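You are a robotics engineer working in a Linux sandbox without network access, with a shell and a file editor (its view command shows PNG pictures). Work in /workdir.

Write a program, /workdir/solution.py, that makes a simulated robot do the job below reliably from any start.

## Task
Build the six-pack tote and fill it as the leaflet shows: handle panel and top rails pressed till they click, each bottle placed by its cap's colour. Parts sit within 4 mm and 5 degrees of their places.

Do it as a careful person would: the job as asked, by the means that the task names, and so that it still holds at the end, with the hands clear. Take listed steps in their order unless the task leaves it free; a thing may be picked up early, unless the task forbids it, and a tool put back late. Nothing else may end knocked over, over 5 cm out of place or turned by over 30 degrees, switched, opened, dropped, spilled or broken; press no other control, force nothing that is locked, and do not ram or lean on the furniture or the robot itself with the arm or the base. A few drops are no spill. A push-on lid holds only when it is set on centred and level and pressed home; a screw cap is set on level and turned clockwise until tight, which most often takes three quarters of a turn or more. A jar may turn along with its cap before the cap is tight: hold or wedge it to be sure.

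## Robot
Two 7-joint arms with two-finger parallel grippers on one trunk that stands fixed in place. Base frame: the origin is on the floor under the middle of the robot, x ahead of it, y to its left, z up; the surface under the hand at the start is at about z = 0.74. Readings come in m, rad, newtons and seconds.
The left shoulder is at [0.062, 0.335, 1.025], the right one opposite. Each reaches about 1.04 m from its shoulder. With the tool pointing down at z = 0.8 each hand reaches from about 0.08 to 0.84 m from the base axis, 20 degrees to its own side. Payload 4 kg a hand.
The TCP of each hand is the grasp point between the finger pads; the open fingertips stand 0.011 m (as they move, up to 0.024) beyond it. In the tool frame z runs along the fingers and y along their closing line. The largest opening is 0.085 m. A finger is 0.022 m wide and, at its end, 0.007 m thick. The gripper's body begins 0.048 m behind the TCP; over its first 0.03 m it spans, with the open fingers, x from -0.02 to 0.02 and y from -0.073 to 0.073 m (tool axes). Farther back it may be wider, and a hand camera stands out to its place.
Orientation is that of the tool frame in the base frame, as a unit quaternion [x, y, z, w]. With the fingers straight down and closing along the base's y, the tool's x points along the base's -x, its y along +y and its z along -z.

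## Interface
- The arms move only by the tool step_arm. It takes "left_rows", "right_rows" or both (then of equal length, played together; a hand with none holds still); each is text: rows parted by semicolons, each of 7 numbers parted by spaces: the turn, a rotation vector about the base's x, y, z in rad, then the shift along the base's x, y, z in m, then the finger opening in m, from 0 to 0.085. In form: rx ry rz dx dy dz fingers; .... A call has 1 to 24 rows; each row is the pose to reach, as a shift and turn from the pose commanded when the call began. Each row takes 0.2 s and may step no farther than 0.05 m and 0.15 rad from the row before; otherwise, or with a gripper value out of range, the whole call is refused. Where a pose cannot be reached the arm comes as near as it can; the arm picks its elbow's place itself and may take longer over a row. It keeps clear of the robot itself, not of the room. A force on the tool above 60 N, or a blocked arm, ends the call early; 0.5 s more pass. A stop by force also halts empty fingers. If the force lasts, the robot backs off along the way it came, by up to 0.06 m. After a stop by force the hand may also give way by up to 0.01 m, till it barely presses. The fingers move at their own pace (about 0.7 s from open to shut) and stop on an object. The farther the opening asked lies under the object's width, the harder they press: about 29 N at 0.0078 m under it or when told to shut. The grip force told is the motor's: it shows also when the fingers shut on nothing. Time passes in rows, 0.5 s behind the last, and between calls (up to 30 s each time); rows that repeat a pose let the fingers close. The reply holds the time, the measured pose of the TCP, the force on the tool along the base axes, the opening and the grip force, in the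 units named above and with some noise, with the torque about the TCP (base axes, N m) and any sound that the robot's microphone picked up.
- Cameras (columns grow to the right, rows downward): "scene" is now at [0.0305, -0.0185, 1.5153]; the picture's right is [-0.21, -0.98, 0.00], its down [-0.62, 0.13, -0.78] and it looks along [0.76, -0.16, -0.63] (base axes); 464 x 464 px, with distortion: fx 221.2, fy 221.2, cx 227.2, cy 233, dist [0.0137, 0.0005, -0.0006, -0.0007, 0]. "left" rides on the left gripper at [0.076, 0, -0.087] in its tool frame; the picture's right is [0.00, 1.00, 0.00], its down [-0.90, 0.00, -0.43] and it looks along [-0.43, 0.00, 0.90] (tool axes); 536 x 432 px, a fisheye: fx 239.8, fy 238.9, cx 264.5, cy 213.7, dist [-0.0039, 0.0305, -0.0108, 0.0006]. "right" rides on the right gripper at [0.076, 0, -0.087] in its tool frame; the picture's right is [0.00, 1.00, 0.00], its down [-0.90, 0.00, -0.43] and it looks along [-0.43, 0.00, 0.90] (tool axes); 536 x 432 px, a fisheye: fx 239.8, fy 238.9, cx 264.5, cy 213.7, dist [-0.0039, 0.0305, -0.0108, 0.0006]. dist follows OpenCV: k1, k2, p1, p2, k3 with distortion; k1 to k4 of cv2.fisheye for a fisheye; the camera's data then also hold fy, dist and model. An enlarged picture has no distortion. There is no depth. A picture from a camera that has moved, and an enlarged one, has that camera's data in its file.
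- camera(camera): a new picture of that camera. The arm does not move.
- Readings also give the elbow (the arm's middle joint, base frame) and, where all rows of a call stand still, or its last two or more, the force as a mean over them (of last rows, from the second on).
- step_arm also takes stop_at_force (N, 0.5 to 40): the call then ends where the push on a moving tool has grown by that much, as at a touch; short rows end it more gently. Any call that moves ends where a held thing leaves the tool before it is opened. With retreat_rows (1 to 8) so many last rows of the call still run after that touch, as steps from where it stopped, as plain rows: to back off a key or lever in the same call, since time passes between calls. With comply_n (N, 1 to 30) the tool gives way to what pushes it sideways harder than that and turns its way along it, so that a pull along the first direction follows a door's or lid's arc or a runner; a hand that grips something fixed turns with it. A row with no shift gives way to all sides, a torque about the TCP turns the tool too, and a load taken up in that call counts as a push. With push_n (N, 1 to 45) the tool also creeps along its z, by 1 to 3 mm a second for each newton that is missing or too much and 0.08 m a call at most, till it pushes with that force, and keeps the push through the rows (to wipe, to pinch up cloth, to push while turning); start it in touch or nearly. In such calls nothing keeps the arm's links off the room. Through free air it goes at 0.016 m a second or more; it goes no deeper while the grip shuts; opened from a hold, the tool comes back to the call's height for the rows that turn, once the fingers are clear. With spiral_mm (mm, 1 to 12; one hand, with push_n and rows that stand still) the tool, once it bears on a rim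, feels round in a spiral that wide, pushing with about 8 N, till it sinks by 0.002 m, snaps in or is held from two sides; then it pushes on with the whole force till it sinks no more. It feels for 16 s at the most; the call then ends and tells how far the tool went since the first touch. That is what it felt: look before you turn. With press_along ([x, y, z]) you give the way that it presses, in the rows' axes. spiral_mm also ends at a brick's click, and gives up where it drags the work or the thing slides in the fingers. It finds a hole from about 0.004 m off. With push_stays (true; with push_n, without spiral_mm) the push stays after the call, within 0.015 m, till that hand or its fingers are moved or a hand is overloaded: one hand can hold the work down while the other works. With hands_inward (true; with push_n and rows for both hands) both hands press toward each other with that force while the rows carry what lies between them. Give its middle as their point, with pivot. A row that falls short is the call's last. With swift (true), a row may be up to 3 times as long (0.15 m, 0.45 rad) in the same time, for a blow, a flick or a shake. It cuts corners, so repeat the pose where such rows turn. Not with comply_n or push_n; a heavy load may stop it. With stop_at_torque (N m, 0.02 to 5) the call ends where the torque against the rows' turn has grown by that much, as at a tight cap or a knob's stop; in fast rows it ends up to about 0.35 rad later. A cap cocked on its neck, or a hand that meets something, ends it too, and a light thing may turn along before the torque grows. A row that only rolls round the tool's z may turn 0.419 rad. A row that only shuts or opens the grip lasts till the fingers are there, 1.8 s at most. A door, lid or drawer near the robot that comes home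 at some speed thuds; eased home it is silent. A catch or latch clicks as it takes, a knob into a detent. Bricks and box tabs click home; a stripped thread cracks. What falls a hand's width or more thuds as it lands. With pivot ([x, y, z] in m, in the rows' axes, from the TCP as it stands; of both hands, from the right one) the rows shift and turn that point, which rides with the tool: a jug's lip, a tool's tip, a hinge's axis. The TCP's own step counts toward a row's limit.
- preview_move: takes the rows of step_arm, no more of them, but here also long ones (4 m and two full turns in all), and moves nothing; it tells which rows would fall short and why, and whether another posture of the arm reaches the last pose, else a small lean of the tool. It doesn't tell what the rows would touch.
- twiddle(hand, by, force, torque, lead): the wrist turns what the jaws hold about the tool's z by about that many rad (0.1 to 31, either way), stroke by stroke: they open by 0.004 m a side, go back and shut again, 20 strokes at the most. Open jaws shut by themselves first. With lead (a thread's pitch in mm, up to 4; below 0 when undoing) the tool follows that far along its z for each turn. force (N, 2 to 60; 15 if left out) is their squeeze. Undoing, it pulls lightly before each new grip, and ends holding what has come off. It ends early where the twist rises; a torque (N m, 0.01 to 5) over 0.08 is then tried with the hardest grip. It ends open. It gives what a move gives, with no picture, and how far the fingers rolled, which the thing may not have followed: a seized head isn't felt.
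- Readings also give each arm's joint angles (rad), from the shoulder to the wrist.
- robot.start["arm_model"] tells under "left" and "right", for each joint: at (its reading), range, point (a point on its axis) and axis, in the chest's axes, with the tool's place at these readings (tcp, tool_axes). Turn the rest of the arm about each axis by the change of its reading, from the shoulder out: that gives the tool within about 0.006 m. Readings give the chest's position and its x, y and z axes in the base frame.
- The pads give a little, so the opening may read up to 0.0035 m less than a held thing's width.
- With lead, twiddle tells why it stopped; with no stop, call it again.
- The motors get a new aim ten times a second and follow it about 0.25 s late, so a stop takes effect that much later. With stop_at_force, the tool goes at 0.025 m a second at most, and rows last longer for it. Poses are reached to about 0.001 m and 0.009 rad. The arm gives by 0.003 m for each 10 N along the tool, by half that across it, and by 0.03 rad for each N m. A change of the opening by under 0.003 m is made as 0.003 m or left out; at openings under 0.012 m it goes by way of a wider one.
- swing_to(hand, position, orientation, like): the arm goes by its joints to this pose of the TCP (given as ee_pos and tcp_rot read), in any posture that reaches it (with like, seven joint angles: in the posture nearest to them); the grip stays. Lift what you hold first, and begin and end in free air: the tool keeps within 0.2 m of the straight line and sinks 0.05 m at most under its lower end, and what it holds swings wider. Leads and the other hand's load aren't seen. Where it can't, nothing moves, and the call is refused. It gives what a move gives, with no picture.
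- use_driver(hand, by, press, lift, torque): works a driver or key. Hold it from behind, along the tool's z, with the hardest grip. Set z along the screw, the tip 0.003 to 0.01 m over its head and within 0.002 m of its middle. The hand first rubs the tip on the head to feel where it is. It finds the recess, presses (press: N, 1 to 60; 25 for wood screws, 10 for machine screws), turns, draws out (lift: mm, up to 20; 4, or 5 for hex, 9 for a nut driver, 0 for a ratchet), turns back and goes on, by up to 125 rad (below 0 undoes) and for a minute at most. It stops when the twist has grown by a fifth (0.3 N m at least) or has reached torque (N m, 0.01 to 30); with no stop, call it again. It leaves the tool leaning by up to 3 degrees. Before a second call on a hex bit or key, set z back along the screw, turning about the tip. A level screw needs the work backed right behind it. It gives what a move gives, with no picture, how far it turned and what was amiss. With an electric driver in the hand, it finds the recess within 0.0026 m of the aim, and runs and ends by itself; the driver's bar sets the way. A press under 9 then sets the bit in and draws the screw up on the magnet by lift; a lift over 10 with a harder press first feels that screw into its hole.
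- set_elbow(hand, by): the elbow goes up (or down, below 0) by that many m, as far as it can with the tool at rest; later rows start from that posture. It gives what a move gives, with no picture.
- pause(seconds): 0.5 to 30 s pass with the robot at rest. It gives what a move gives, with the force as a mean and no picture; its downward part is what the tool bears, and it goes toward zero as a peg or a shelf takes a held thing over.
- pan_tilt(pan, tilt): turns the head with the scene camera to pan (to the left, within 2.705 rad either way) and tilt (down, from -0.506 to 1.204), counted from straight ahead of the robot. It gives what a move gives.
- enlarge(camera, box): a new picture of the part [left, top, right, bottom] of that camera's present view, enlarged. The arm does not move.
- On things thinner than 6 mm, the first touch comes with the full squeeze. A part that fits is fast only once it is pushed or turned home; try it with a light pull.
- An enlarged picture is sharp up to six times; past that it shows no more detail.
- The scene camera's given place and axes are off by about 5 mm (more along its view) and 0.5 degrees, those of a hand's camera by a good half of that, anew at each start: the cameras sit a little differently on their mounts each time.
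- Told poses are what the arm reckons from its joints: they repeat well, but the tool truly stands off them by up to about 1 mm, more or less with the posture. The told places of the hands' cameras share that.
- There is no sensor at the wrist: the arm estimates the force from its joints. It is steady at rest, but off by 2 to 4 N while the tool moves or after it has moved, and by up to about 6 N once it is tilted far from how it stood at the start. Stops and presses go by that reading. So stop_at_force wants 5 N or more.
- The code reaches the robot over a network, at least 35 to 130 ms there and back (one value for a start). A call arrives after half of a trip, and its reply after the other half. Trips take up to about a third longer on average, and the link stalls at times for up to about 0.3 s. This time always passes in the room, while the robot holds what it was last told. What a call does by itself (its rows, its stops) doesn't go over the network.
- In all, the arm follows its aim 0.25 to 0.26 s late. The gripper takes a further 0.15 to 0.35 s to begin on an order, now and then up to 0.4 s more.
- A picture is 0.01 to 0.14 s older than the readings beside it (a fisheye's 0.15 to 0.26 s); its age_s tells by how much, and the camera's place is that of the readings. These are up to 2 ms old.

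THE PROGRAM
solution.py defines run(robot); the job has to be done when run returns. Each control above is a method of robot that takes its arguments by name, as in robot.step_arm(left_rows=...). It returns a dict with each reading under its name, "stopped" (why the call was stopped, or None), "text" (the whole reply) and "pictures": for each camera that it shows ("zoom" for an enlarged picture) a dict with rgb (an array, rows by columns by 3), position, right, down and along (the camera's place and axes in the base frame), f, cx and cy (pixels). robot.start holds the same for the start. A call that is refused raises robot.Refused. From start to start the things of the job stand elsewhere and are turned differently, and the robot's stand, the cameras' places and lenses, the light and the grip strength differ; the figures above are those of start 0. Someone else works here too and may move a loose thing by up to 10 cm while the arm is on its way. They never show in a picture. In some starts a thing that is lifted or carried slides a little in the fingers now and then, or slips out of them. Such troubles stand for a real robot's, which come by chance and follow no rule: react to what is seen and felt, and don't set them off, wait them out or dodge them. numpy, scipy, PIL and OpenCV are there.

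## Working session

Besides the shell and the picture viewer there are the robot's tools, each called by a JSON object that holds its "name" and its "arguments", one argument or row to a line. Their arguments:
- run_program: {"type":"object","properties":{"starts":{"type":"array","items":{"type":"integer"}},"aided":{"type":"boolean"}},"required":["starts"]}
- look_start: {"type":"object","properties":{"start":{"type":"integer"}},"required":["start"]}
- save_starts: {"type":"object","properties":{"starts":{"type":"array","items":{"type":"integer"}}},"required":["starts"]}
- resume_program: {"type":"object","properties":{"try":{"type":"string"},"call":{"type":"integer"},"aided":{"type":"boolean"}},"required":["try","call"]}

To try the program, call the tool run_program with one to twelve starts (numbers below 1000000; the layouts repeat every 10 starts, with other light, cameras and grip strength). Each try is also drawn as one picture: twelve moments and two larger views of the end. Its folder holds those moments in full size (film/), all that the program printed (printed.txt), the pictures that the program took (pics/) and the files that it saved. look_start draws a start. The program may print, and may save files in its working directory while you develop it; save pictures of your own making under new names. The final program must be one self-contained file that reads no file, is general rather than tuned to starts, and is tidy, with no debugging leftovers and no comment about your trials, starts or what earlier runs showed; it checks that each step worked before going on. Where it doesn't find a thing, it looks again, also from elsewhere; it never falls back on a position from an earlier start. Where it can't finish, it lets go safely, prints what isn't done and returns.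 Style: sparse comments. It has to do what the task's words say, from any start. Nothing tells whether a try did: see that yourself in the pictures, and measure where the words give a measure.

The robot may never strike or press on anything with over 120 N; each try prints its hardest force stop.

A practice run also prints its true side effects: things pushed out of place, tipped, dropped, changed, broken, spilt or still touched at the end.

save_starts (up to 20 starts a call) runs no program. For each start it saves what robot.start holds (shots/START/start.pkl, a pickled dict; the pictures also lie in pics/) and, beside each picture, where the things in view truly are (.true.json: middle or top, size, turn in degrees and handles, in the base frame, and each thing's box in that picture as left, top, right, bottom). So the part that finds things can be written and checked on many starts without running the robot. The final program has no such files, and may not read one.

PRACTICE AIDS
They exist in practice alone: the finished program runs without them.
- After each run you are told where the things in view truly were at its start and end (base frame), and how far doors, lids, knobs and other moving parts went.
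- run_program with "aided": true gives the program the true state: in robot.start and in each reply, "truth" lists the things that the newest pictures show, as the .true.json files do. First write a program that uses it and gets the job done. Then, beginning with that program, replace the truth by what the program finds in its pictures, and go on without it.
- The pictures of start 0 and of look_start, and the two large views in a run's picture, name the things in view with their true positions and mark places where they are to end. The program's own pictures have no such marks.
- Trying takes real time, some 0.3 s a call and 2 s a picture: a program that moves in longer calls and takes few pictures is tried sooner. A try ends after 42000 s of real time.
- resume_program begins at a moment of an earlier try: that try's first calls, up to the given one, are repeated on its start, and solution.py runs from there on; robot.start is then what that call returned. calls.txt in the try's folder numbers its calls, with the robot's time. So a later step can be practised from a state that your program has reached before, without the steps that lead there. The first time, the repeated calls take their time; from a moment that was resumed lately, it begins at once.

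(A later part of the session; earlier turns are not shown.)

```bash
cd /workdir && cat src/d_arm.py src/e_eyes.py src/f_plan.py
```

```text
# ---------------------------------------------------------------- arms

WIDE = 0.085
UPPER_ARM, FOREARM, LONGEST, SHORTEST = 0.421, 0.3145, 0.725, 0.3
OUTWARD = 40
LIMB = Shape().solid([(55 * np.cos(a), 55 * np.sin(a), z) for a in np.arange(6) * np.pi / 3 for z in (-205, 205)])


def limb(a, b):
    """A link of an arm from a to b."""
    along = unit(b - a)
    side = unit(np.cross(along, [0.3, 0.5, 0.81]))
    return LIMB, pose((a + b) / 2, np.array([side, np.cross(along, side), along]).T)


class Arm:
    def __init__(self, robot, name):
        self.robot, self.name = robot, name
        self.side = 1 if name == "left" else -1
        model, chest = robot.start["arm_model"][name], np.array(robot.start["chest position"])
        self.shoulder = np.array(model["point"][1]) + chest
        self.hand_length = np.linalg.norm(np.subtract(model["point"][5], model["tcp"]))
        self.opening, self.heard = WIDE, []
        self.load = self.hold = self.held_width = None
        self.rest = pose((0.4, 0.6 * self.side, 1.15), pointing(35 * self.side, 20))
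        self.read(robot.start)
        self.aim = self.T

    def read(self, reply):
        def get(key):
            return np.array(reply[f"{self.name}_{key}"], float)

        self.T = pose(get("ee_pos"), Rotation.from_quat(get("tcp_rot")).as_matrix())
        self.q, self.force, self.elbow = get("joint angles"), get("ft_force"), get("elbow")
        self.width, self.squeeze = float(get("gripper_width")), float(get("grasp_force"))
        if self.load:
            self.load.T = self.T @ self.hold
        self.heard += [line for line in reply["text"].lower().splitlines() if "sound" in line or "heard" in line]
        return reply

    def wrist(self, T):
        return T[:3, 3] - self.hand_length * T[:3, 2]

    def posture(self, T, swivel=0):
        """The wrist's distance, the elbow's place and the joint angles at a tool pose, with the elbow up or swivelled out."""
        x, y, z = wrist = self.wrist(T) - self.shoulder
        distance = math.hypot(x, y, z)
        fold = math.acos(max(-1, min(1, (distance ** 2 + FOREARM ** 2 - UPPER_ARM ** 2) / (2 * distance * FOREARM))))
        forearm = (about(2, math.atan2(y, x)) @ about(1, -math.asin(z / distance))
                   @ about(0, -self.side * swivel * DEG) @ about(1, fold))
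        upper, A = wrist - FOREARM * forearm[:, 0], forearm.T @ T[:3, :3]
        swing, lift = math.atan2(upper[1], upper[0]), math.atan2(math.hypot(*upper[:2]), upper[2])
        hinge = forearm[:, 1] @ about(2, swing) @ about(1, lift)
        return distance, self.shoulder + upper, [
            -self.side * swing, lift, self.side * math.atan2(-hinge[0], hinge[1]), math.acos(min(1, upper @ forearm[:, 0] / UPPER_ARM)),
            self.side * math.atan2(A[1, 2], -A[2, 2]), math.acos(max(-1, min(1, A[0, 2]))), -self.side * math.atan2(A[0, 1], A[0, 0])]

    def slack(self, T, swivel=0):
        """How far inside its reach the arm stays at a tool pose, clear of the trunk, its joints' ends and a straight wrist."""
        distance, _, (*_, roll, bend, spin) = self.posture(T, swivel)
        spare = min(2.4 - abs(roll), bend - 0.3, 1.95 - bend, 2.85 - abs(spin), (160 - abs(self.twist(T))) * DEG)
        x, y, _ = self.wrist(T) * (1, self.side, 1)
        return min(LONGEST - distance, distance - SHORTEST, 0.15 * spare, max(x - 0.18 + 0.2 * min(y + 0.1, 0), y - 0.25))

    def swivel(self, T):
        """How far out the elbow should stand at a tool pose."""
        slack = self.slack(T)
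        return OUTWARD if slack < 0.025 and self.slack(T, OUTWARD) > slack + 0.01 else 0

    def pieces(self, T=None):
        """The hand and the arm, where they are or would be at a tool pose."""
        T, elbow = (self.T, self.elbow) if T is None else (T, self.posture(T)[1])
        return hand_at(T, self.width) + [limb(self.shoulder, elbow), limb(elbow, self.wrist(T))]

    def elbow_room(self, T, obstacles, most):
        """How far the forearm stays off the obstacles at a tool pose, up to most."""
        return gap([limb(self.posture(T, self.swivel(T))[1], self.wrist(T))], obstacles, most + 0.015) - 0.015

    def bearing(self, point):
        out = point - self.shoulder
        return math.atan2(out[1], out[0]) / DEG

    def twist(self, T):
        """How far the hand is turned from heading straight away from the shoulder."""
        return wrap(math.atan2(T[0, 1], -T[1, 1]) / DEG - self.bearing(self.wrist(T)))

    def way(self, A, B, shares):
        """Poses on the line from A to B, turning the way round that the wrist allows."""
        a, b = (self.bearing(self.wrist(T)) + self.twist(T) for T in (A, B))
        A, B = pose(A[:3, 3], turn("z", -a) @ A[:3, :3]), pose(B[:3, 3], turn("z", -b) @ B[:3, :3])
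        steps = [(between(A, B, s), a + s * (b - a)) for s in shares]
        return [pose(T[:3, 3], turn("z", heading) @ T[:3, :3]) for T, heading in steps]

    def length(self, A, B):
        """The length of a move, with three radians counted as a metre."""
        steps = self.way(A, B, np.linspace(0, 1, 5))
        return max(apart(A, B)[0] * MM, sum(apart(a, b)[1] for a, b in zip(steps, steps[1:])) * DEG / 3)

    def send(self, poses, **options):
        """One call through these poses; tells why it stopped, if it did."""
        rows = [[*Rotation.from_matrix(T[:3, :3] @ self.aim[:3, :3].T).as_rotvec(), *(T[:3, 3] - self.aim[:3, 3]),
                 self.opening] for T in poses]
        text = "; ".join(" ".join(f"{x:.5f}" for x in row) for row in rows)
        reply = self.read(self.robot.step_arm(**{self.name + "_rows": text}, **options))
        stopped = reply["stopped"] or ("out of reach" if "out of reach" in reply["text"] else None)
        self.aim = self.T if stopped else poses[-1]
        if self.load and (self.width < self.held_width / 2 or "left the tool" in str(stopped)):
            note("DROP", self.load.name, self.load.T, self.width / MM)
            raise Dropped(self)
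        return stopped

    def move(self, *targets, speed=0.04, **options):
        """Goes straight from target to target, easing in and out; speed is in m a row."""
        poses, last = [], self.aim
        for target in targets:
            count = int(self.length(last, target) / speed + 0.999)
            steps = np.r_[0.5, np.ones(count - 1), 0.5] if count * speed > 0.011 and count > (speed < 0.01) else np.ones(max(count, 1))
            poses += self.way(last, target, np.cumsum(steps) / steps.sum())
            last = target
        for part in np.array_split(np.array(poses), (len(poses) + 21) // 22):
            stopped = self.send(part, **options)
            if stopped:
                return stopped

    def raise_elbow(self):
        if np.linalg.norm(self.elbow - self.posture(self.T)[1]) > 0.06 and not self.swivel(self.T):
            self.read(self.robot.set_elbow(hand=self.name, by=0.3))

    @property
    def arrived(self):
        distance, angle = apart(self.T, self.aim)
        return distance < 4 and angle < 2

    @property
    def resting(self):
        return apart(self.aim, self.rest)[0] < 5

    def resync(self):
        """Takes the pose at rest as the aim, after a call that has shifted it."""
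        self.send([self.aim] * 3)
        self.aim = self.T

    @property
    def wound(self):
        return self.q[5] < 0.1 or abs(self.q[2]) > 1.2

    def carry(self, *places, **options):
        """Brings the load through these poses, keeping the present gap between aim and tool."""
        return self.move(*[T @ inv(self.load.T) @ self.aim for T in places], **options)

    def grip(self, opening):
        self.opening = opening
        self.send([self.aim] * 2)
        return self.width

    def seize(self, thing, grasp, width):
        """Closes the fingers on a thing of this width; tells whether they hold it."""
        if abs(self.grip(0) - width) > (6 if thing.round else 3) * MM:
            return False
        hold = inv(self.T) @ thing.T
        self.load, self.held_width = thing, self.width
        self.hold = pose((0, -apply(hold, grasp[:3, 3])[1], 0)) @ hold
        return True

    def swing(self, T, swivel=0):
        quat = Rotation.from_matrix(T[:3, :3]).as_quat()
        self.read(self.robot.swing_to(hand=self.name, position=T[:3, 3].tolist(), orientation=quat.tolist(),
                                      like=self.posture(T, swivel)[2]))
        self.aim = self.T


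# ---------------------------------------------------------------- cameras

class Eyes:
    def __init__(self, robot, arms):
        self.robot, self.arms = robot, arms
        self.lens = {name: View(picture, name) for name, picture in robot.start["pictures"].items()}
        self.riding = {name: inv(arm.T) @ self.lens[name].told for name, arm in arms.items()}
        self.mount = {name: np.zeros(6) for name in self.lens}
        self.white = {name: np.ones(3) for name in self.lens}

    def place(self, camera):
        told = self.arms[camera].T @ self.riding[camera] if camera in self.arms else self.lens[camera].told
        return nudged(told, self.mount[camera])

    def look(self, camera, points=None, margin=0.01):
        """A new picture, enlarged round the points if there are any."""
        lens, box = self.lens[camera], None
        if points is not None:
            local = apply(inv(self.place(camera)), points)
            pixels = lens.pixels(local)
            pixels = pixels[lens.inside(pixels, -20)]
            if len(pixels) > 1:
                rim = margin * lens.f[0] / np.median(np.linalg.norm(local, axis=1))
                size = np.clip(((np.ptp(pixels, axis=0) + 2 * rim) / lens.size).max(), 1 / 6, 1) * lens.size
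                corner = np.clip((pixels.min(0) + pixels.max(0) - size) / 2, 0, lens.size - size)
                if camera == "scene" or size[0] < 0.62 * lens.size[0]:
                    box = [int(x) for x in (*corner, *(corner + size))]
        if box:
            picture = self.robot.enlarge(camera=camera, box=box)["pictures"]["zoom"]
        else:
            picture = self.robot.camera(camera=camera)["pictures"][camera]
            self.lens[camera] = View(picture, camera)
        blockers = [piece for name, arm in self.arms.items() for piece in arm.pieces()
                    if name != camera or piece[0] is not CAMERA]
        return View(picture, camera, self.mount[camera], self.white[camera], blockers)

    def balance(self, view, points):
        """Evens out a camera's brightness and colour cast by the table top under these points."""
        pixels = view.project(points)
        rgb = view.colours(pixels[view.inside(pixels)])
        rgb = rgb[(rgb[:, 2] > 1.05 * rgb[:, 0]) & (rgb[:, 2] > 40)]
        if len(rgb) > 30:
            gain = np.median(rgb, 0) / (96, 118, 127)
            view.white = self.white[view.camera] = gain.mean() * np.clip(gain / gain.mean(), 0.85, 1.15)

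    def calibrate(self, sightings, T):
        """Finds how the cameras sit, and the pose of a body near T, from fits of it in single views."""
        cameras = sorted({view.camera for view, _ in sightings})
        doubt = np.concatenate([spread(30, 30, 0.6, 0.05, 0.05, 5)] + [
            spread(5, 5, 9, 0.6, 0.6, 0.6) if c == "scene" else spread(2, 2, 5, 0.3, 0.3, 0.3) for c in cameras])

        def misses(x):
            nudges = (x * doubt).reshape(-1, 6)
            return np.concatenate([x] + [
                offset(nudged(T, nudges[0]), nudged(view.told, nudges[1 + cameras.index(view.camera)]) @ inv(view.T) @ body.T)
                / np.hypot(body.error, spread(0.4, 0.4, 0.4, 0.1, 0.1, 0.1)) for view, body in sightings])

        nudges = (least_squares(misses, np.zeros(len(doubt)), loss="soft_l1", f_scale=2).x * doubt).reshape(-1, 6)
        self.mount.update(zip(cameras, nudges[1:]))
        return nudged(T, nudges[0])


# ---------------------------------------------------------------- the things of the job, grasps and routes

class Kind:
    """A sort of part: its thickness, the top edge by which it is taken, and how far above its seat it first meets the tote.

    Spans are places (x, z, axis, width) where the fingers can also close across its edges.
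    """

    def __init__(self, name, pieces, thickness, top, half_edge, entry, spans=()):
        self.name, self.pieces, self.spans = name, pieces, spans
        self.thickness, self.top, self.half_edge, self.entry = (x * MM for x in (thickness, top, half_edge, entry))
        self.wide, self.loose = self.thickness + np.array((12, 6) if half_edge else (24, 14)) * MM


def across(places, z, width):
    return [(x, z, 2, width) for x in sorted({*places, *(-x for x in places)})]


SLAT_SPANS = across((0, 25, 50, 75, 95), SLAT_HEIGHT / 2, SLAT_HEIGHT)
END_PANEL = Kind("end panel", END, 12, WALL, 84, TONGUE, [(x, WALL + z, 0, 20) for x in (-TENON_AT, TENON_AT) for z in (12, 14)])
CROSS_DIVIDER = Kind("divider", DIVIDER, 6, 70, 60, TONGUE, across((62.5, 66), 35, 70))
HANDLE_PANEL = Kind("handle panel", HANDLE, 8, 205, 48, WALL, across((0, 14, 26), 194.5, 21) + [(0, -12.5, 0, 44)])
PLAIN = Kind("plain slat", PLAIN_SLAT, 6, SLAT_HEIGHT, 48, WALL, SLAT_SPANS)
NAMED = Kind("name slat", NAME_SLAT, 6, SLAT_HEIGHT, 48, WALL, SLAT_SPANS)
TOP_RAIL = Kind("top rail", RAIL, 18, RAIL_HEIGHT, 48, 12, across((0, 15, 58, 70), RAIL_HEIGHT / 2, RAIL_HEIGHT))
BOTTLES = {c: Kind(c + "-capped bottle", bottle_pieces(c), 29, BOTTLE_HEIGHT, 0, WALL + RAIL_HEIGHT) for c in CAPS}
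ROOMY = 8 * MM
Plan = namedtuple("Plan", "cost arm grasp start goal widths")
PAD = np.array(list(product(np.linspace(-9, 9, 5), [0], np.linspace(-12, 22, 9)))) * MM


class Thing(Body):
    """Something on the table; base is the thing that it stands in, and seat its place in the tote.

    A held part is bound for a seat once its grip suits that. Origin and trace are its last pose and picture at rest.
    """

    def __init__(self, name, pieces, T, kind=None, base=None):
        super().__init__(pieces, T)
        self.name, self.kind, self.base, self.shape = name, kind, base, self.pieces[0][0]
        self.seat, self.bound, self.origin = None, None, self.T
        self.fallen, self.fitted, self.trace = False, False, ()

    @property
    def away(self):
        """How a hand comes to this thing."""
        return backed if self.fallen else raised

    @property
    def round(self):
        return self.kind in BOTTLES.values()


def part(kind, T, base=None):
    return Thing(kind.name, kind.pieces, T, kind, base)


def together(things, doubt=None):
    """One body made of several, in the frame of the first."""
    back = inv(things[0].T)
    return Body([(shape, back @ T) for thing in things for shape, T in thing.placed()], things[0].T, doubt)


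def put(things, T):
    """Moves things as one till the first is at T."""
    change = T @ inv(things[0].T)
    for thing in things:
        thing.T = change @ thing.T


def pieces_of(things):
    return [piece for thing in things for piece in thing.placed()]


@cache
def grasps(kind):
    """Tool poses on a part, in its frame, each with a cost for how poorly it holds."""
    if kind in BOTTLES.values():
        by_neck = [(lean, z, abs(lean - 48) / 60) for lean, z in ((60, 196), (50, 195), (42, 196), (35, 197), (28, 196))]
        by_cap = [(lean, 214, 1.2) for lean in (10, 25, 40, 50)]
        return [(pose((0, 0, z * MM), pointing(heading, lean)), cost)
                for heading, (lean, z, cost) in product(range(0, 360, 15), by_neck + by_cap)]
    found = []
    for heading, lean, along, depth in product((0, 180), (0, 7, 14, 21, 30, 40, 50), np.linspace(-1, 1, 13) * kind.half_edge,
                                               np.array([10, 14, 18, 26, 34]) * MM):
        tips = (24 * np.cos(lean * DEG) + 11 * np.sin(lean * DEG)) * MM
        T = pose((along, 0, kind.top + tips - depth), pointing(heading, lean))
        hold = kind.pieces.holds(apply(T, PAD)).mean()
        if hold > 0.1 and depth < 0.6 * kind.top + 3 * MM and gap(hand_at(T, kind.wide), [(kind.pieces, np.eye(4))]) > 3 * MM:
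            found.append((T, 1.1 - 2 * min(hold, 0.55) + 6 * abs(along) + lean / 250))
    return found


@cache
def pinches(kind):
    """Tool poses all round a flat part, for when it has fallen, by the width between the fingers."""
    shape, found = kind.pieces, {kind.thickness: []}
    middle = shape.skin[0].mean(0)

    def add(width, T, cost, room):
        if gap(hand_at(T, width + 12 * MM), [(shape, np.eye(4))]) > room:
            found.setdefault(width, []).append((T, cost + 4 * np.linalg.norm(apply(T, (0, 0, 0.015)) - middle)))

    for angle, roll, share, depth in product(range(0, 360, 20), (0, 180), np.linspace(0, 1, 7), (8 * MM, 13 * MM, 24 * MM)):
        R = turn("y", angle) @ pointing(0, 0, roll)
        x, _, z = (shape.wires @ R).T
        aside = x.min() + 8 * MM + share * (np.ptp(x) - 16 * MM)
        T = pose(R @ (aside, 0, z[np.abs(x - aside) < 11 * MM].min(initial=1) + depth - 24 * MM), R)
        hold = shape.holds(apply(T, PAD)).mean()
        if hold > 0.15:
            add(kind.thickness, T, 1.1 - 2 * min(hold, 0.55), 3 * MM)
    for (x, z, axis, width), face, lean, roll in product(kind.spans, (-1, 1), (0, -10, 10, -22, 22, -35, 35), (0, 180)):
        closing, inward = np.eye(3)[axis], face * np.eye(3)[1]
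        R = np.array([np.cross(closing, inward), closing, inward]).T @ turn("y", lean) @ turn("z", roll)
        tip = np.array([x, 0, z]) * MM + inward * (kind.thickness / 2 - (1.4 + 11 * abs(np.sin(lean * DEG))) * MM)
        area = min(shape.holds(apply(pose(tip, R), np.array(list(product(range(-10, 11), [side * (width / 2 - 1.5)], np.arange(-12, 0) + 0.5))) * MM)).sum()
                   for side in (-1, 1))
        if area > 22:
            add(width * MM, backed(pose(tip, R), fingertip(width) * MM), 0.3 + 25 / area + abs(lean) / 100, 0.5 * MM)
    return found


def backed(T, distance):
    return shifted(T, -distance * T[:3, 2])


def raised(T, distance):
    return shifted(T, distance * UP)


class Stage:
    """The poses, each with a cost, that a thing may have at one end of a move, and what stands round them.

    The hand comes and goes as away tells. Without swivels, the arm's reach is not asked.
    """

    def __init__(self, poses, obstacles, widths, rise, swivels=(0,), away=raised, least=1.2 * MM):
        self.poses, self.obstacles, self.widths, self.rise, self.swivels = poses, obstacles, widths, rise, swivels
        self.away, self.least, self.known = away, least, {}

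    def reachable(self, arm, grasp):
        if not self.swivels:
            yield from self.poses
        for (T, cost), swivel in product(self.poses, self.swivels):
            slack = arm.slack(T @ grasp, swivel)
            slack = min(slack, arm.slack(self.away(T @ grasp, self.rise), swivel)) if slack > 0 else 0
            if slack > 0:
                cost += swivel / 100
                beyond = max(-arm.side * (T[1, 3] + 0.1) - 0.1, 0)
                yield T, cost + 1.5 * max(1 - slack / 0.04, 0) ** 2 + abs(arm.twist(T @ grasp)) / 300 + 4 * beyond

    def room(self, T, grasp):
        key = id(T), id(grasp)
            room = ROOMY
            for width, distance in zip(self.widths + self.widths[:1] * 2, (0, 0, 0.02, 0.045)):
                room = gap(hand_at(self.away(T @ grasp, distance), width), self.obstacles, room) if room > 0 else room
            self.known[key] = room, T, grasp
        return self.known[key][0]


def anywhere(obstacles=(), widths=(0,), least=0):
    """A stage in the thing's own frame."""
    return Stage([(np.eye(4), 0)], obstacles, list(widths), 0, (), backed, least)


def plans(arms, holds, first, last):
    """Arms, grasps, starts and goals for a move, the cheapest first."""
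    tick, stages = count(), (last, first)
    heap = sorted((cost, next(tick), 0, arm, grasp, ()) for arm, (grasp, cost) in product(arms, holds))
    budget = len(first.known) + len(last.known) + 1200
    while heap and len(first.known) + len(last.known) < budget:
        cost, _, done, arm, grasp, poses = heappop(heap)
        if done == 4:
            yield Plan(cost, arm, grasp, *poses[::-1], first.widths)
        elif done < 2:
            for T, extra in stages[done].reachable(arm, grasp):
                heappush(heap, (cost + extra, next(tick), done + 1, arm, grasp, poses + (T,)))
        else:
            room = stages[done - 2].room(poses[done - 2], grasp)
            if stages[done - 2].swivels and room > 0:
                room = arm.elbow_room(poses[done - 2] @ grasp, stages[done - 2].obstacles, room)
            if room > stages[done - 2].least:
                heappush(heap, (cost + 2 * (1 - room / ROOMY) ** 2 - 0.55, next(tick), done + 1, arm, grasp, poses))


def route(arm, goal, obstacles):
    """Poses by which an arm gets to a goal with room for its hand and its load, which stays low; None if there is no way."""
    plenty, tier = (0.016, 0.012) if arm.load else (0.02, 0.04)

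    def room(T):
        load = arm.load.placed(T @ arm.hold) if arm.load else []
        return arm.elbow_room(T, obstacles, gap(hand_at(T, max(arm.opening, arm.width)) + load, obstacles, plenty))

    def spare(stops, floor):
        least = plenty
        legs = [arm.way(A, B, np.linspace(0, 1, int(arm.length(A, B) / 0.02) + 2)[1:]) for A, B in zip(stops, stops[1:])]
        poses = [T for leg in legs for T in leg]
        if min(slack(T) for T in poses) < reach:
            return -1
        for i in np.random.default_rng(0).permutation(len(poses)):
            T = poses[i]
            allowed = min(tight + 0.1 * np.linalg.norm((T - end)[:2, 3]) for tight, end in ends)
            least = min(least, room(T) + max(plenty - allowed, 0))
            if least <= floor:
                break
        return least

    def over(T, height, pull):
        T = pose((*T[:2, 3], max(height, T[2, 3])), T[:3, :3])
        for _ in range(15):
            if arm.posture(T)[0] < LONGEST - 0.005:
                break
            T = shifted(T, 0.01 * pull)
        return T

    def slack(T):
        return max(arm.slack(T, swivel) for swivel in swivels)

    def hug(stops):
        """The same way, with its rise put off for as long as that saves height."""
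        ground, A, B = stops[:3]
        poses, best, most = arm.way(A, B, np.linspace(0, 1, int(arm.length(A, B) / 0.015) + 2)), [A], 0.08
        for drop in np.arange((A - ground)[2, 3], 0.025, -tier):
            lower = [raised(T, -drop) for T in poses]
            free = next((i for i, T in enumerate(lower) if room(T) < 0.85 * plenty or slack(T) < reach), len(poses)) - 1
            if free * drop > most:
                best, most = [lower[0], lower[free], poses[free]], free * drop
        return [ground] + best + stops[2:]

    def tidy(stops):
        return [B for A, B in zip([start] + stops, stops) if B is goal or max(apart(A, B)) > 1]

    start = arm.aim
    swivels = {0, arm.swivel(start), arm.swivel(goal)}
    reach = min(0, slack(start), slack(goal)) - 4 * MM
    ends = [(room(T), T) for T in (start, goal)]
    low = min(start[2, 3], goal[2, 3])
    ways = [[goal]]
    for height, pull in product(low + np.arange(0, 0.45, tier), (0, -30 * arm.side, 30 * arm.side)):
        A, B = (over(T, height, turn("z", pull) @ (-1, 0, 0)) for T in (start, goal))
        middle = arm.way(A, B, [0.5])[0]
        ways += [[A, B, goal], [A, over(shifted(middle, (-0.08, 0, 0)), height, -np.eye(3)[0]), B, goal]][:1 + (pull == 0)]
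    best, most = None, 0.002
    for stops in ways:
        least = spare([start] + tidy(stops), most)
        if least > most:
            best, most = stops, least
            if least > 0.85 * plenty:
                break
    if best and arm.load and len(best) > 2:
        lower = hug(hug([start] + best)[::-1])[::-1][1:]
        if spare([start] + tidy(lower), 0.9 * most) > 0.9 * most:
            best = lower
    return best and tidy(best)


def midair(holds, load, obstacles, level):
    """A cost and a pose for a part in the air at which two arms, each given with its grasp, reach it; None if there is none."""
    middle = np.mean([grasp[:3, 3] for _, grasp in holds], 0)

    def at(R, place):
        return pose(place, R) @ pose(-middle)

    def ease(T):
        return min(arm.slack(backed(T @ grasp, distance)) for arm, grasp in holds for distance in (0, 0.07))

    turns = Rotation.random(3000, random_state=0).as_matrix()
    for _, grasp in holds:
        tilts = (turns @ grasp[:3, :3])[:, 2]
        turns = turns[(tilts[:, 2] < -0.05) & (np.abs(tilts[:, 1]) < 0.85)]
    turns = sorted(turns, key=lambda R: -ease(at(R, (0.6, 0, level + 0.2))))[:12]
    options = [(3 * height - 25 * min(ease(T), 0.045) + 3 * abs(x - 0.66), T)
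               for R, x, y, height in product(turns, (0.54, 0.6, 0.66, 0.72), (-0.2, -0.1, 0, 0.1), (0.12, 0.18, 0.24, 0.3))
               for T in [at(R, (x, y, level + height))] if ease(T) > 0.01]
    for cost, T in sorted(options, key=lambda option: option[0])[:150]:
        a, b = (arm.pieces(T @ grasp) for arm, grasp in holds)
        if gap(a + b + load.placed(T), obstacles) > 0.025 and min(gap(a[2:], b), gap(a, b[2:])) > 0.01:
            return cost + 1, T
```

```bash
cd /workdir && cat src/g_bench.py
```

```text
# ---------------------------------------------------------------- knowing where things are

ON_TABLE = spread(5, 5, 0.5, 0.1, 0.1, 3)
IN_RACK = spread(3, 0.7, 0.4, 0.6, 0.2, 0.4)
ANYHOW = spread(5, 5, 5, 4, 4, 4)
CAMERA_DOUBT = spread(0.6, 0.6, 0.8, 0.12, 0.12, 0.12)


class Bench:
    def __init__(self, robot):
        self.robot = robot
        self.arms = {name: Arm(robot, name) for name in HANDS}
        self.eyes = Eyes(robot, self.arms)
        self.things, self.lost, self.height = [], [], 0.74
        self.rng = np.random.default_rng(0)

    def family(self, thing):
        root = thing.base or thing
        return [root] + [t for t in self.things if t.base is root]

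    def around(self, *but):
        """The table and everything on it or held over it, but for these things."""
        return pieces_of(t for t in self.things if t not in but) + [(self.table, flat(0, 0, self.height - 5 * MM))]

    def other(self, arm):
        return next(a for a in self.arms.values() if a is not arm)

    def on_table(self, points, margin):
        return np.array([cv2.pointPolygonTest(self.rim, (float(p[0]), float(p[1])), True) > margin for p in points])

    def travel(self, arm, goal, speed=0.04):
        other = self.other(arm)
        if arm.swivel(goal) and not arm.load and not arm.swivel(arm.aim):
            self.park(other)
            self.park(arm)
            arm.swing(pose((*goal[:2, 3], self.height + 0.34), goal[:3, :3]), OUTWARD)
        stops = route(arm, goal, self.around(arm.load) + other.pieces())
        if not stops and not other.resting:
            self.travel(other, other.rest)
            stops = route(arm, goal, self.around(arm.load) + other.pieces())
        if not stops:
            raise Trouble(f"the {arm.name} arm has no free way")
        for stop in stops:
            stopped = arm.move(stop, speed=speed)
            if not stopped and not arm.arrived:
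                note("missed", arm.name, apart(arm.T, stop), stop, arm.q)
                stopped = arm.send([stop] * 3)
            if stopped or not arm.arrived:
                arm.aim = arm.T
                raise Trouble(f"the {arm.name} arm did not arrive: {stopped}")
            arm.raise_elbow()

    def park(self, arm):
        if not arm.resting:
            try:
                self.travel(arm, arm.rest)
            except Trouble:
                self.withdraw(arm)
        if arm.wound:
            arm.swing(arm.rest)

    def withdraw(self, arm):
        """Lifts a hand that has no straight way back well over everything, and swings it to rest."""
        arm.move(shifted(arm.aim, 0.03 * UP), speed=0.01, stop_at_force=10)
        for _ in range(8):
            if arm.T[2, 3] < self.height + 0.36:
                arm.move(shifted(arm.aim, (-0.01 * (arm.T[0, 3] > 0.6), 0, 0.05)), speed=0.02, stop_at_force=10)
        arm.swing(arm.rest)

    def park_free(self):
        for arm in self.arms.values():
            if not arm.load:
                self.park(arm)

    def peer(self, arm, point, heading, lean, distance):
        """Points a hand's camera at a place, from as near to this direction as the arm has room for."""
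        T = backed(pose(point, pointing(heading, lean)), distance)
        while arm.posture(T)[0] > LONGEST - 0.02:
            T = shifted(T, -0.01 * unit((arm.wrist(T) - arm.shoulder) * (1, 1, 0)))
        while gap(hand_at(T, WIDE), self.around(), 0.04) < 0.035:
            T = shifted(T, (-0.005, 0, 0.01))
        self.travel(arm, T)

    def find_table(self):
        view = self.eyes.look("scene")
        places = grid(np.array([0.8, 0]), 0.96, 0.012)
        points = np.c_[places, np.full(len(places), self.height)][np.abs(places[:, 0] - 0.8) < 0.5]
        self.eyes.balance(view, points)
        pixels = view.project(points)
        blue = (view.likeness(view.colours(pixels), "table") > 0.5) & view.inside(pixels)
        mask = cv2.morphologyEx(blue.reshape(-1, 161).astype(np.uint8), cv2.MORPH_OPEN, np.ones((3, 3)))
        count, labels, stats, _ = cv2.connectedComponentsWithStats(cv2.dilate(mask, np.ones((5, 5))))
        if count < 2:
            raise Trouble("the table is not in view")
        top = points[(labels * mask).ravel() == 1 + stats[1:, cv2.CC_STAT_AREA].argmax()]
        self.rim = cv2.boxPoints(cv2.minAreaRect(top[:, :2].astype(np.float32)))
        self.table = Shape("table").solid([(*corner / MM, z) for corner in self.rim for z in (-40, 0)])
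        self.top = points[self.on_table(points, 0.01)]

    def overview(self):
        corners = apply(flat(0, 0, self.height), self.table.hull)
        return self.eyes.look("scene", np.vstack([corners, corners + 0.15 * UP]))

    def seek(self, things, view, places, others):
        """Searches a view for things that move as one; tells how well they match."""
        body = Body(LEAFLET_FOOT, things[0].T) if things[0].pieces is LEAFLET else together(things)
        period = 1 if things[0].round else 360 if len(things) > 1 else 84 if body.pieces is LEAFLET_FOOT else 180
        yaws = yaw_of(body.T) + np.arange(-period / 2, period / 2, 6) + (period == 1) / 2
        match = search(body, view, places, yaws, others)
        put(things, body.T)
        return match

    def measure(self, things, views, doubt=ON_TABLE, reach=(6, 2, 1.2)):
        """Fits things that move as one; tells what share of their edges is found."""
        body = together(things, doubt * (1, 1, 1, 1, 1, 0.001) if things[0].round else doubt)
        fit(views, [body], self.around(*things), reach, CAMERA_DOUBT if len(views) > 1 else None)
        if body.support > 0.4:
            put(things, body.T)
        return body.support * (body.seen > 15)

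    def locate(self, thing):
        """Finds a thing afresh with the scene camera, near where it last was."""
        things = self.family(thing)
        corners = together(things).corners()
        view = self.eyes.look("scene", corners, 0.04)
        before = things[0].T
        best = self.measure(things, [view], reach=(12, 4, 1.5)), things[0].T
        if best[0] < 0.75:
            places = grid(before[:3, 3], 0.132, 0.012)
            view = self.eyes.look("scene", corners, 0.14)
            if self.seek(things, view, places[self.on_table(places, 0)], self.around(*things)[:-1]) > 0.3:
                support = self.measure(things, [self.eyes.look("scene", together(things).corners(), 0.02)])
                best = max(best, (support, things[0].T), key=lambda pair: pair[0])
        if best[0] < 0.8:
            note("located", things[0].name, best[0], best[1])
        put(things, best[1] if best[0] > 0.55 else before)
        return best[0] > 0.55

    def viewpoints(self):
        """Views of the table: from the head, then from each free hand."""
        yield self.overview()
        x, y, z = self.top.mean(0)
        for arm in self.arms.values():
            for aside, heading in ((0.4, 0), (0.1, -30)) if not arm.load else ():
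                self.travel(arm, pose((x - 0.18, y + aside * arm.side, z + 0.4), pointing(heading * arm.side, 45)))
                yield self.eyes.look(arm.name)
            self.park_free()

    def hunt(self, things):
        """Searches the whole table for things that move as one."""
        before = things[0].T
        for view in self.viewpoints():
            if self.seek(things, view, self.taken(view), self.around(*things)[:-1]) > 0.3:
                if self.measure(things, [self.eyes.look(view.camera, together(things).corners(), 0.03)], reach=(12, 4, 1.5)) > 0.6:
                    note("hunted", things[0].name, view.camera, things[0].T)
                    return True
        put(things, before)
        return False

    def taken(self, view):
        """The places on the table where a view shows something else than its top."""
        pixels = view.project(self.top)
        return self.top[(view.likeness(view.colours(pixels), "table") < 0.5) & view.inside(pixels), :2]

    def find(self, thing):
        self.park_free()
        if not (self.locate(thing) or self.hunt(self.family(thing))):
            raise Trouble(f"the {thing.name} is not to be seen")

    def match(self, thing, views, guesses, least=25):
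        """Fits a flat part from several guesses of its pose and takes the best; tells what share of its edges is found."""
        middle = pose(thing.shape.ball[0])
        bodies = [Body([(thing.shape, inv(middle))], T @ middle, ANYHOW) for T in guesses]
        for body in bodies:
            fit(views, [body], self.around(thing), (10, 3, 1.2))
        marks = [body.seen * (body.support - 0.45) for body in bodies]
        best = next(body for body, mark in zip(bodies, marks) if mark >= max(marks) - 0.04 * abs(max(marks)))
        note("match", thing.name, best.support, best.seen, np.sort(np.round(marks))[::-1][:5], bodies.index(best), best.T)
        if best.support > 0.55 and best.seen > least:
            thing.T = best.T @ inv(middle)
            return best.support
        return 0

    def lose(self, thing):
        thing.base = thing.seat = thing.bound = None
        thing.fallen, thing.fitted = True, False
        self.things.remove(thing)
        self.lost.append(thing)

    def track(self, thing):
        """Finds how a part has come to rest after a fall."""
        shape, known, overview, fell_at = thing.shape, self.around(), self.overview(), thing.T
        relief, views = Relief(known, self.height), []
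        likely = [thing.origin] + landings(shape, fell_at, relief)
        for heading, lean, trace in ((45, 22, thing.trace), (0, 40, thing.trace), (90, 15, ())):
            clues = [Clues(overview, shape.colour, known, *trace)] + [Clues(view, shape.colour, known) for view in views]
            guess = rummage(shape, clues, relief, self.rng, likely)[:1]
            spot = apply(guess[0] if guess and coverage(shape, clues, guess) > 4e-4 else fell_at, shape.ball[0])
            spot[2] = min(spot[2], self.height + 0.06)
            box = spot + np.array(list(product((-0.13, 0.13), (-0.13, 0.13), (-0.03, 0.06))))
            fresh = [self.eyes.look("scene", box)]
            for arm in self.arms.values():
                with suppress(Trouble):
                    self.peer(arm, spot, -heading * arm.side, lean, 0.22)
                    fresh.append(self.eyes.look(arm.name, box))
                self.park(arm)
            clues += [Clues(view, shape.colour, known) for view in fresh]
            views += fresh
            guesses = [T @ flip for T in rummage(shape, clues, relief, self.rng, likely) for flip in shape.unlike]
            support = self.match(thing, views, likely + guesses, 80)
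            if support > 0.8 or support > 0.65 and coverage(shape, clues, [thing.T]) > 8e-4:
                self.match(thing, views, [thing.T @ flip for flip in shape.unlike])
                note("TRACKED", thing.name, thing.T, coverage(shape, clues, [thing.T]) * 1e4)
                thing.T = max((thing.T @ flip for flip in shape.flips[0]), key=lambda T: T[2, 2])
                if thing.kind is TOP_RAIL and thing.T[2, 2] > 0.995 and thing.T[2, 3] < self.height + 3 * MM:
                    thing.T, thing.fallen = flat(*thing.T[:2, 3], self.height, yaw_of(thing.T)), False
                self.lost.remove(thing)
                return self.things.append(thing)
            thing.T = fell_at
        raise Trouble(f"the {thing.name} is not to be seen")

    def review(self):
        """Looks whether the things still stand where they did, and finds those that do not."""
        self.park_free()
        if self.lost:
            self.locate(self.floor)
            tote = self.family(self.floor)
            view = self.eyes.look("scene", together(tote).corners())
            for thing in tote[1:]:
                body = Body(thing.pieces, thing.T, spread(1.5, 1.5, 1, 1, 1, 1))
                fit([view], [body], self.around(thing), (4, 1.5), spacing=4)
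                note("still", thing.name, body.support, body.seen)
                if body.support < 0.4 and body.seen > 60:
                    self.lose(thing)
        for thing in self.lost[::-1]:
            self.track(thing)
        view = self.overview()
        resting = [t for t in self.things if not t.fallen and all(t is not arm.load for arm in self.arms.values())]
        for thing in resting:
            if not thing.base:
                things = self.family(thing)
                body = together(things, ON_TABLE * 0.3)
                fit([view], [body], self.around(*things), (2,), spacing=3)
                if body.support < 0.72 and body.seen > 25:
                    before = thing.T
                    found = self.locate(thing)
                    if not found or apart(before, thing.T)[0] > 5:
                        note("MOVED", thing.name, found, body.support, before, thing.T)
        for thing in resting:
            thing.trace = view, thing.placed()

    def read_cap(self, bottle):
        rim = apply(bottle.T, [about(2, a) @ (r * MM, 0, z * MM) for a in np.arange(16) * np.pi / 8 for r, z in ((9, 228), (14, 226))])
        view = self.eyes.look("scene", rim)
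        r, g, b = np.log(view.colours(view.project(rim)) / view.white + 4).mean(0)
        hues = {"yellow": (r + g) / 2 - b, "red": 1.3 * (r - g), "blue": b - r}
        bottle.kind = BOTTLES[max(hues, key=hues.get)]
        if bottle.name != bottle.kind.name or sorted(hues.values())[1] > 0.7 * max(hues.values()):
            note("CAP", bottle.name, hues)
        bottle.name = bottle.kind.name

    def survey(self):
        self.things = []
        for arm in self.arms.values():
            arm.send([shifted(arm.aim, s * ((0.42, 0.3 * arm.side, 1.15) - arm.aim[:3, 3])) for s in np.linspace(0, 1, 15)[1:]])
            arm.swing(arm.rest)
        self.find_table()
        x, y, z = self.top.mean(0) - self.eyes.place("scene")[:3, 3]
        self.robot.pan_tilt(pan=np.arctan2(y, x), tilt=np.arctan2(-z, np.hypot(x, y)))
        self.find_table()

        def rack(name, shape, kinds, pitch, foot):
            base = Thing(name, shape, level)
            return [base] + [part(kind, level @ flat(0, (i - (len(kinds) - 1) / 2) * pitch, foot, 0), base)
                             for i, kind in enumerate(kinds)]

        level = flat(*self.top.mean(0))
        self.floor = Thing("floor", FLOOR, shifted(level, FLOOR_HEIGHT * MM * UP))
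        self.leaflet = Thing("leaflet", LEAFLET, level)
        groups = [[self.floor], [self.leaflet],
                  rack("panel rack", PANEL_RACK, [CROSS_DIVIDER] * 2 + [END_PANEL] * 2 + [HANDLE_PANEL], 0.038, 0.018),
                  rack("slat rack", SLAT_RACK, [PLAIN] * 2 + [NAMED] * 2 + [PLAIN] * 2, 0.034, 0.006)]
        groups += [[part(kind, level)] for kind in 2 * list(BOTTLES.values()) + 2 * [TOP_RAIL]]
        view = self.overview()
        for things in groups:
            if self.seek(things, view, self.taken(view), pieces_of(self.things)) < 0.3 and not self.hunt(things):
                raise Trouble(f"a {things[0].name} is not to be seen")
            self.things += things
        self.floor.T = self.floor.T @ flat(0, 0, 0, wrap(yaw_of(self.floor.T), 180) - yaw_of(self.floor.T))
        self.calibrate()
        for thing, *_ in groups:
            self.find(thing)
            if thing.round:
                self.read_cap(thing)

    def calibrate(self):
        """Looks at the floor from several sides to learn how the cameras sit on their mounts."""
        sightings = []

        def sight(view):
            self.eyes.balance(view, self.top)
            body = Body(FLOOR, self.floor.T, spread(10, 10, 8, 1, 1, 2))
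            fit([view], [body], self.around(self.floor), (20, 6, 2, 1.2))
            if body.support > 0.6 and body.seen > 40:
                sightings.append((view, body))

        sight(self.eyes.look("scene", self.floor.corners(), 0.03))
        seen_from = self.eyes.place("scene")
        for arm in self.arms.values():
            for heading, lean, height in ((20 * arm.side - 20, 45, 0.14), (-95 * arm.side, 25, 0.17), (-20 * arm.side, 10, 0.17)):
                self.peer(arm, self.floor.T[:3, 3], heading, lean, height)
                sight(self.eyes.look(arm.name))
            self.park(arm)
        if any(sum(view.camera == name for view, _ in sightings) < 2 for name in HANDS):
            raise Trouble("the hand cameras do not find the floor")
        T = self.eyes.calibrate(sightings, self.floor.T)
        self.height = T[2, 3] - FLOOR_HEIGHT * MM
        change = self.eyes.place("scene") @ inv(seen_from)
        for thing in self.things:
            if not thing.base:
                to = change @ thing.T
                put(self.family(thing), flat(*to[:2, 3], self.height, yaw_of(to)))
        self.rim = apply(change, np.c_[self.rim, np.full(4, self.height)])[:, :2].astype(np.float32)
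        self.floor.T = flat(*T[:3, 3], yaw_of(T))
        note("calibrated", self.floor.T, *[np.r_[m[:3] / MM, m[3:] / DEG] for m in self.eyes.mount.values()])

    def read_leaflet(self):
        """The cap colours of the plan from above, far row first, each row from the left."""
        for _ in range(3):
            spots = apply(self.leaflet.T @ LEANING, [(x * MM, 0, z * MM) for z in (61.6, 30.2) for x in (-97.5, -125.7, -154)])
            view = self.eyes.look("scene", spots, 0.04)
            maps = np.dstack([cv2.GaussianBlur(view.likeness(view.image, c), (0, 0), 2) for c in CAPS])
            shifts = grid(np.zeros(2), 30, 2)
            marks = view.colours(view.project(spots) + shifts[:, None], maps)
            marks = marks[marks.max(2).sum(1).argmax()]
            colours = [CAPS[i] for i in marks.argmax(1)]
            note("leaflet", colours, marks.max(1))
            if marks.max(1).min() > 0.3 and sorted(colours) == sorted(2 * CAPS):
                return colours
            self.locate(self.leaflet)
        raise Trouble("the leaflet cannot be read")
```

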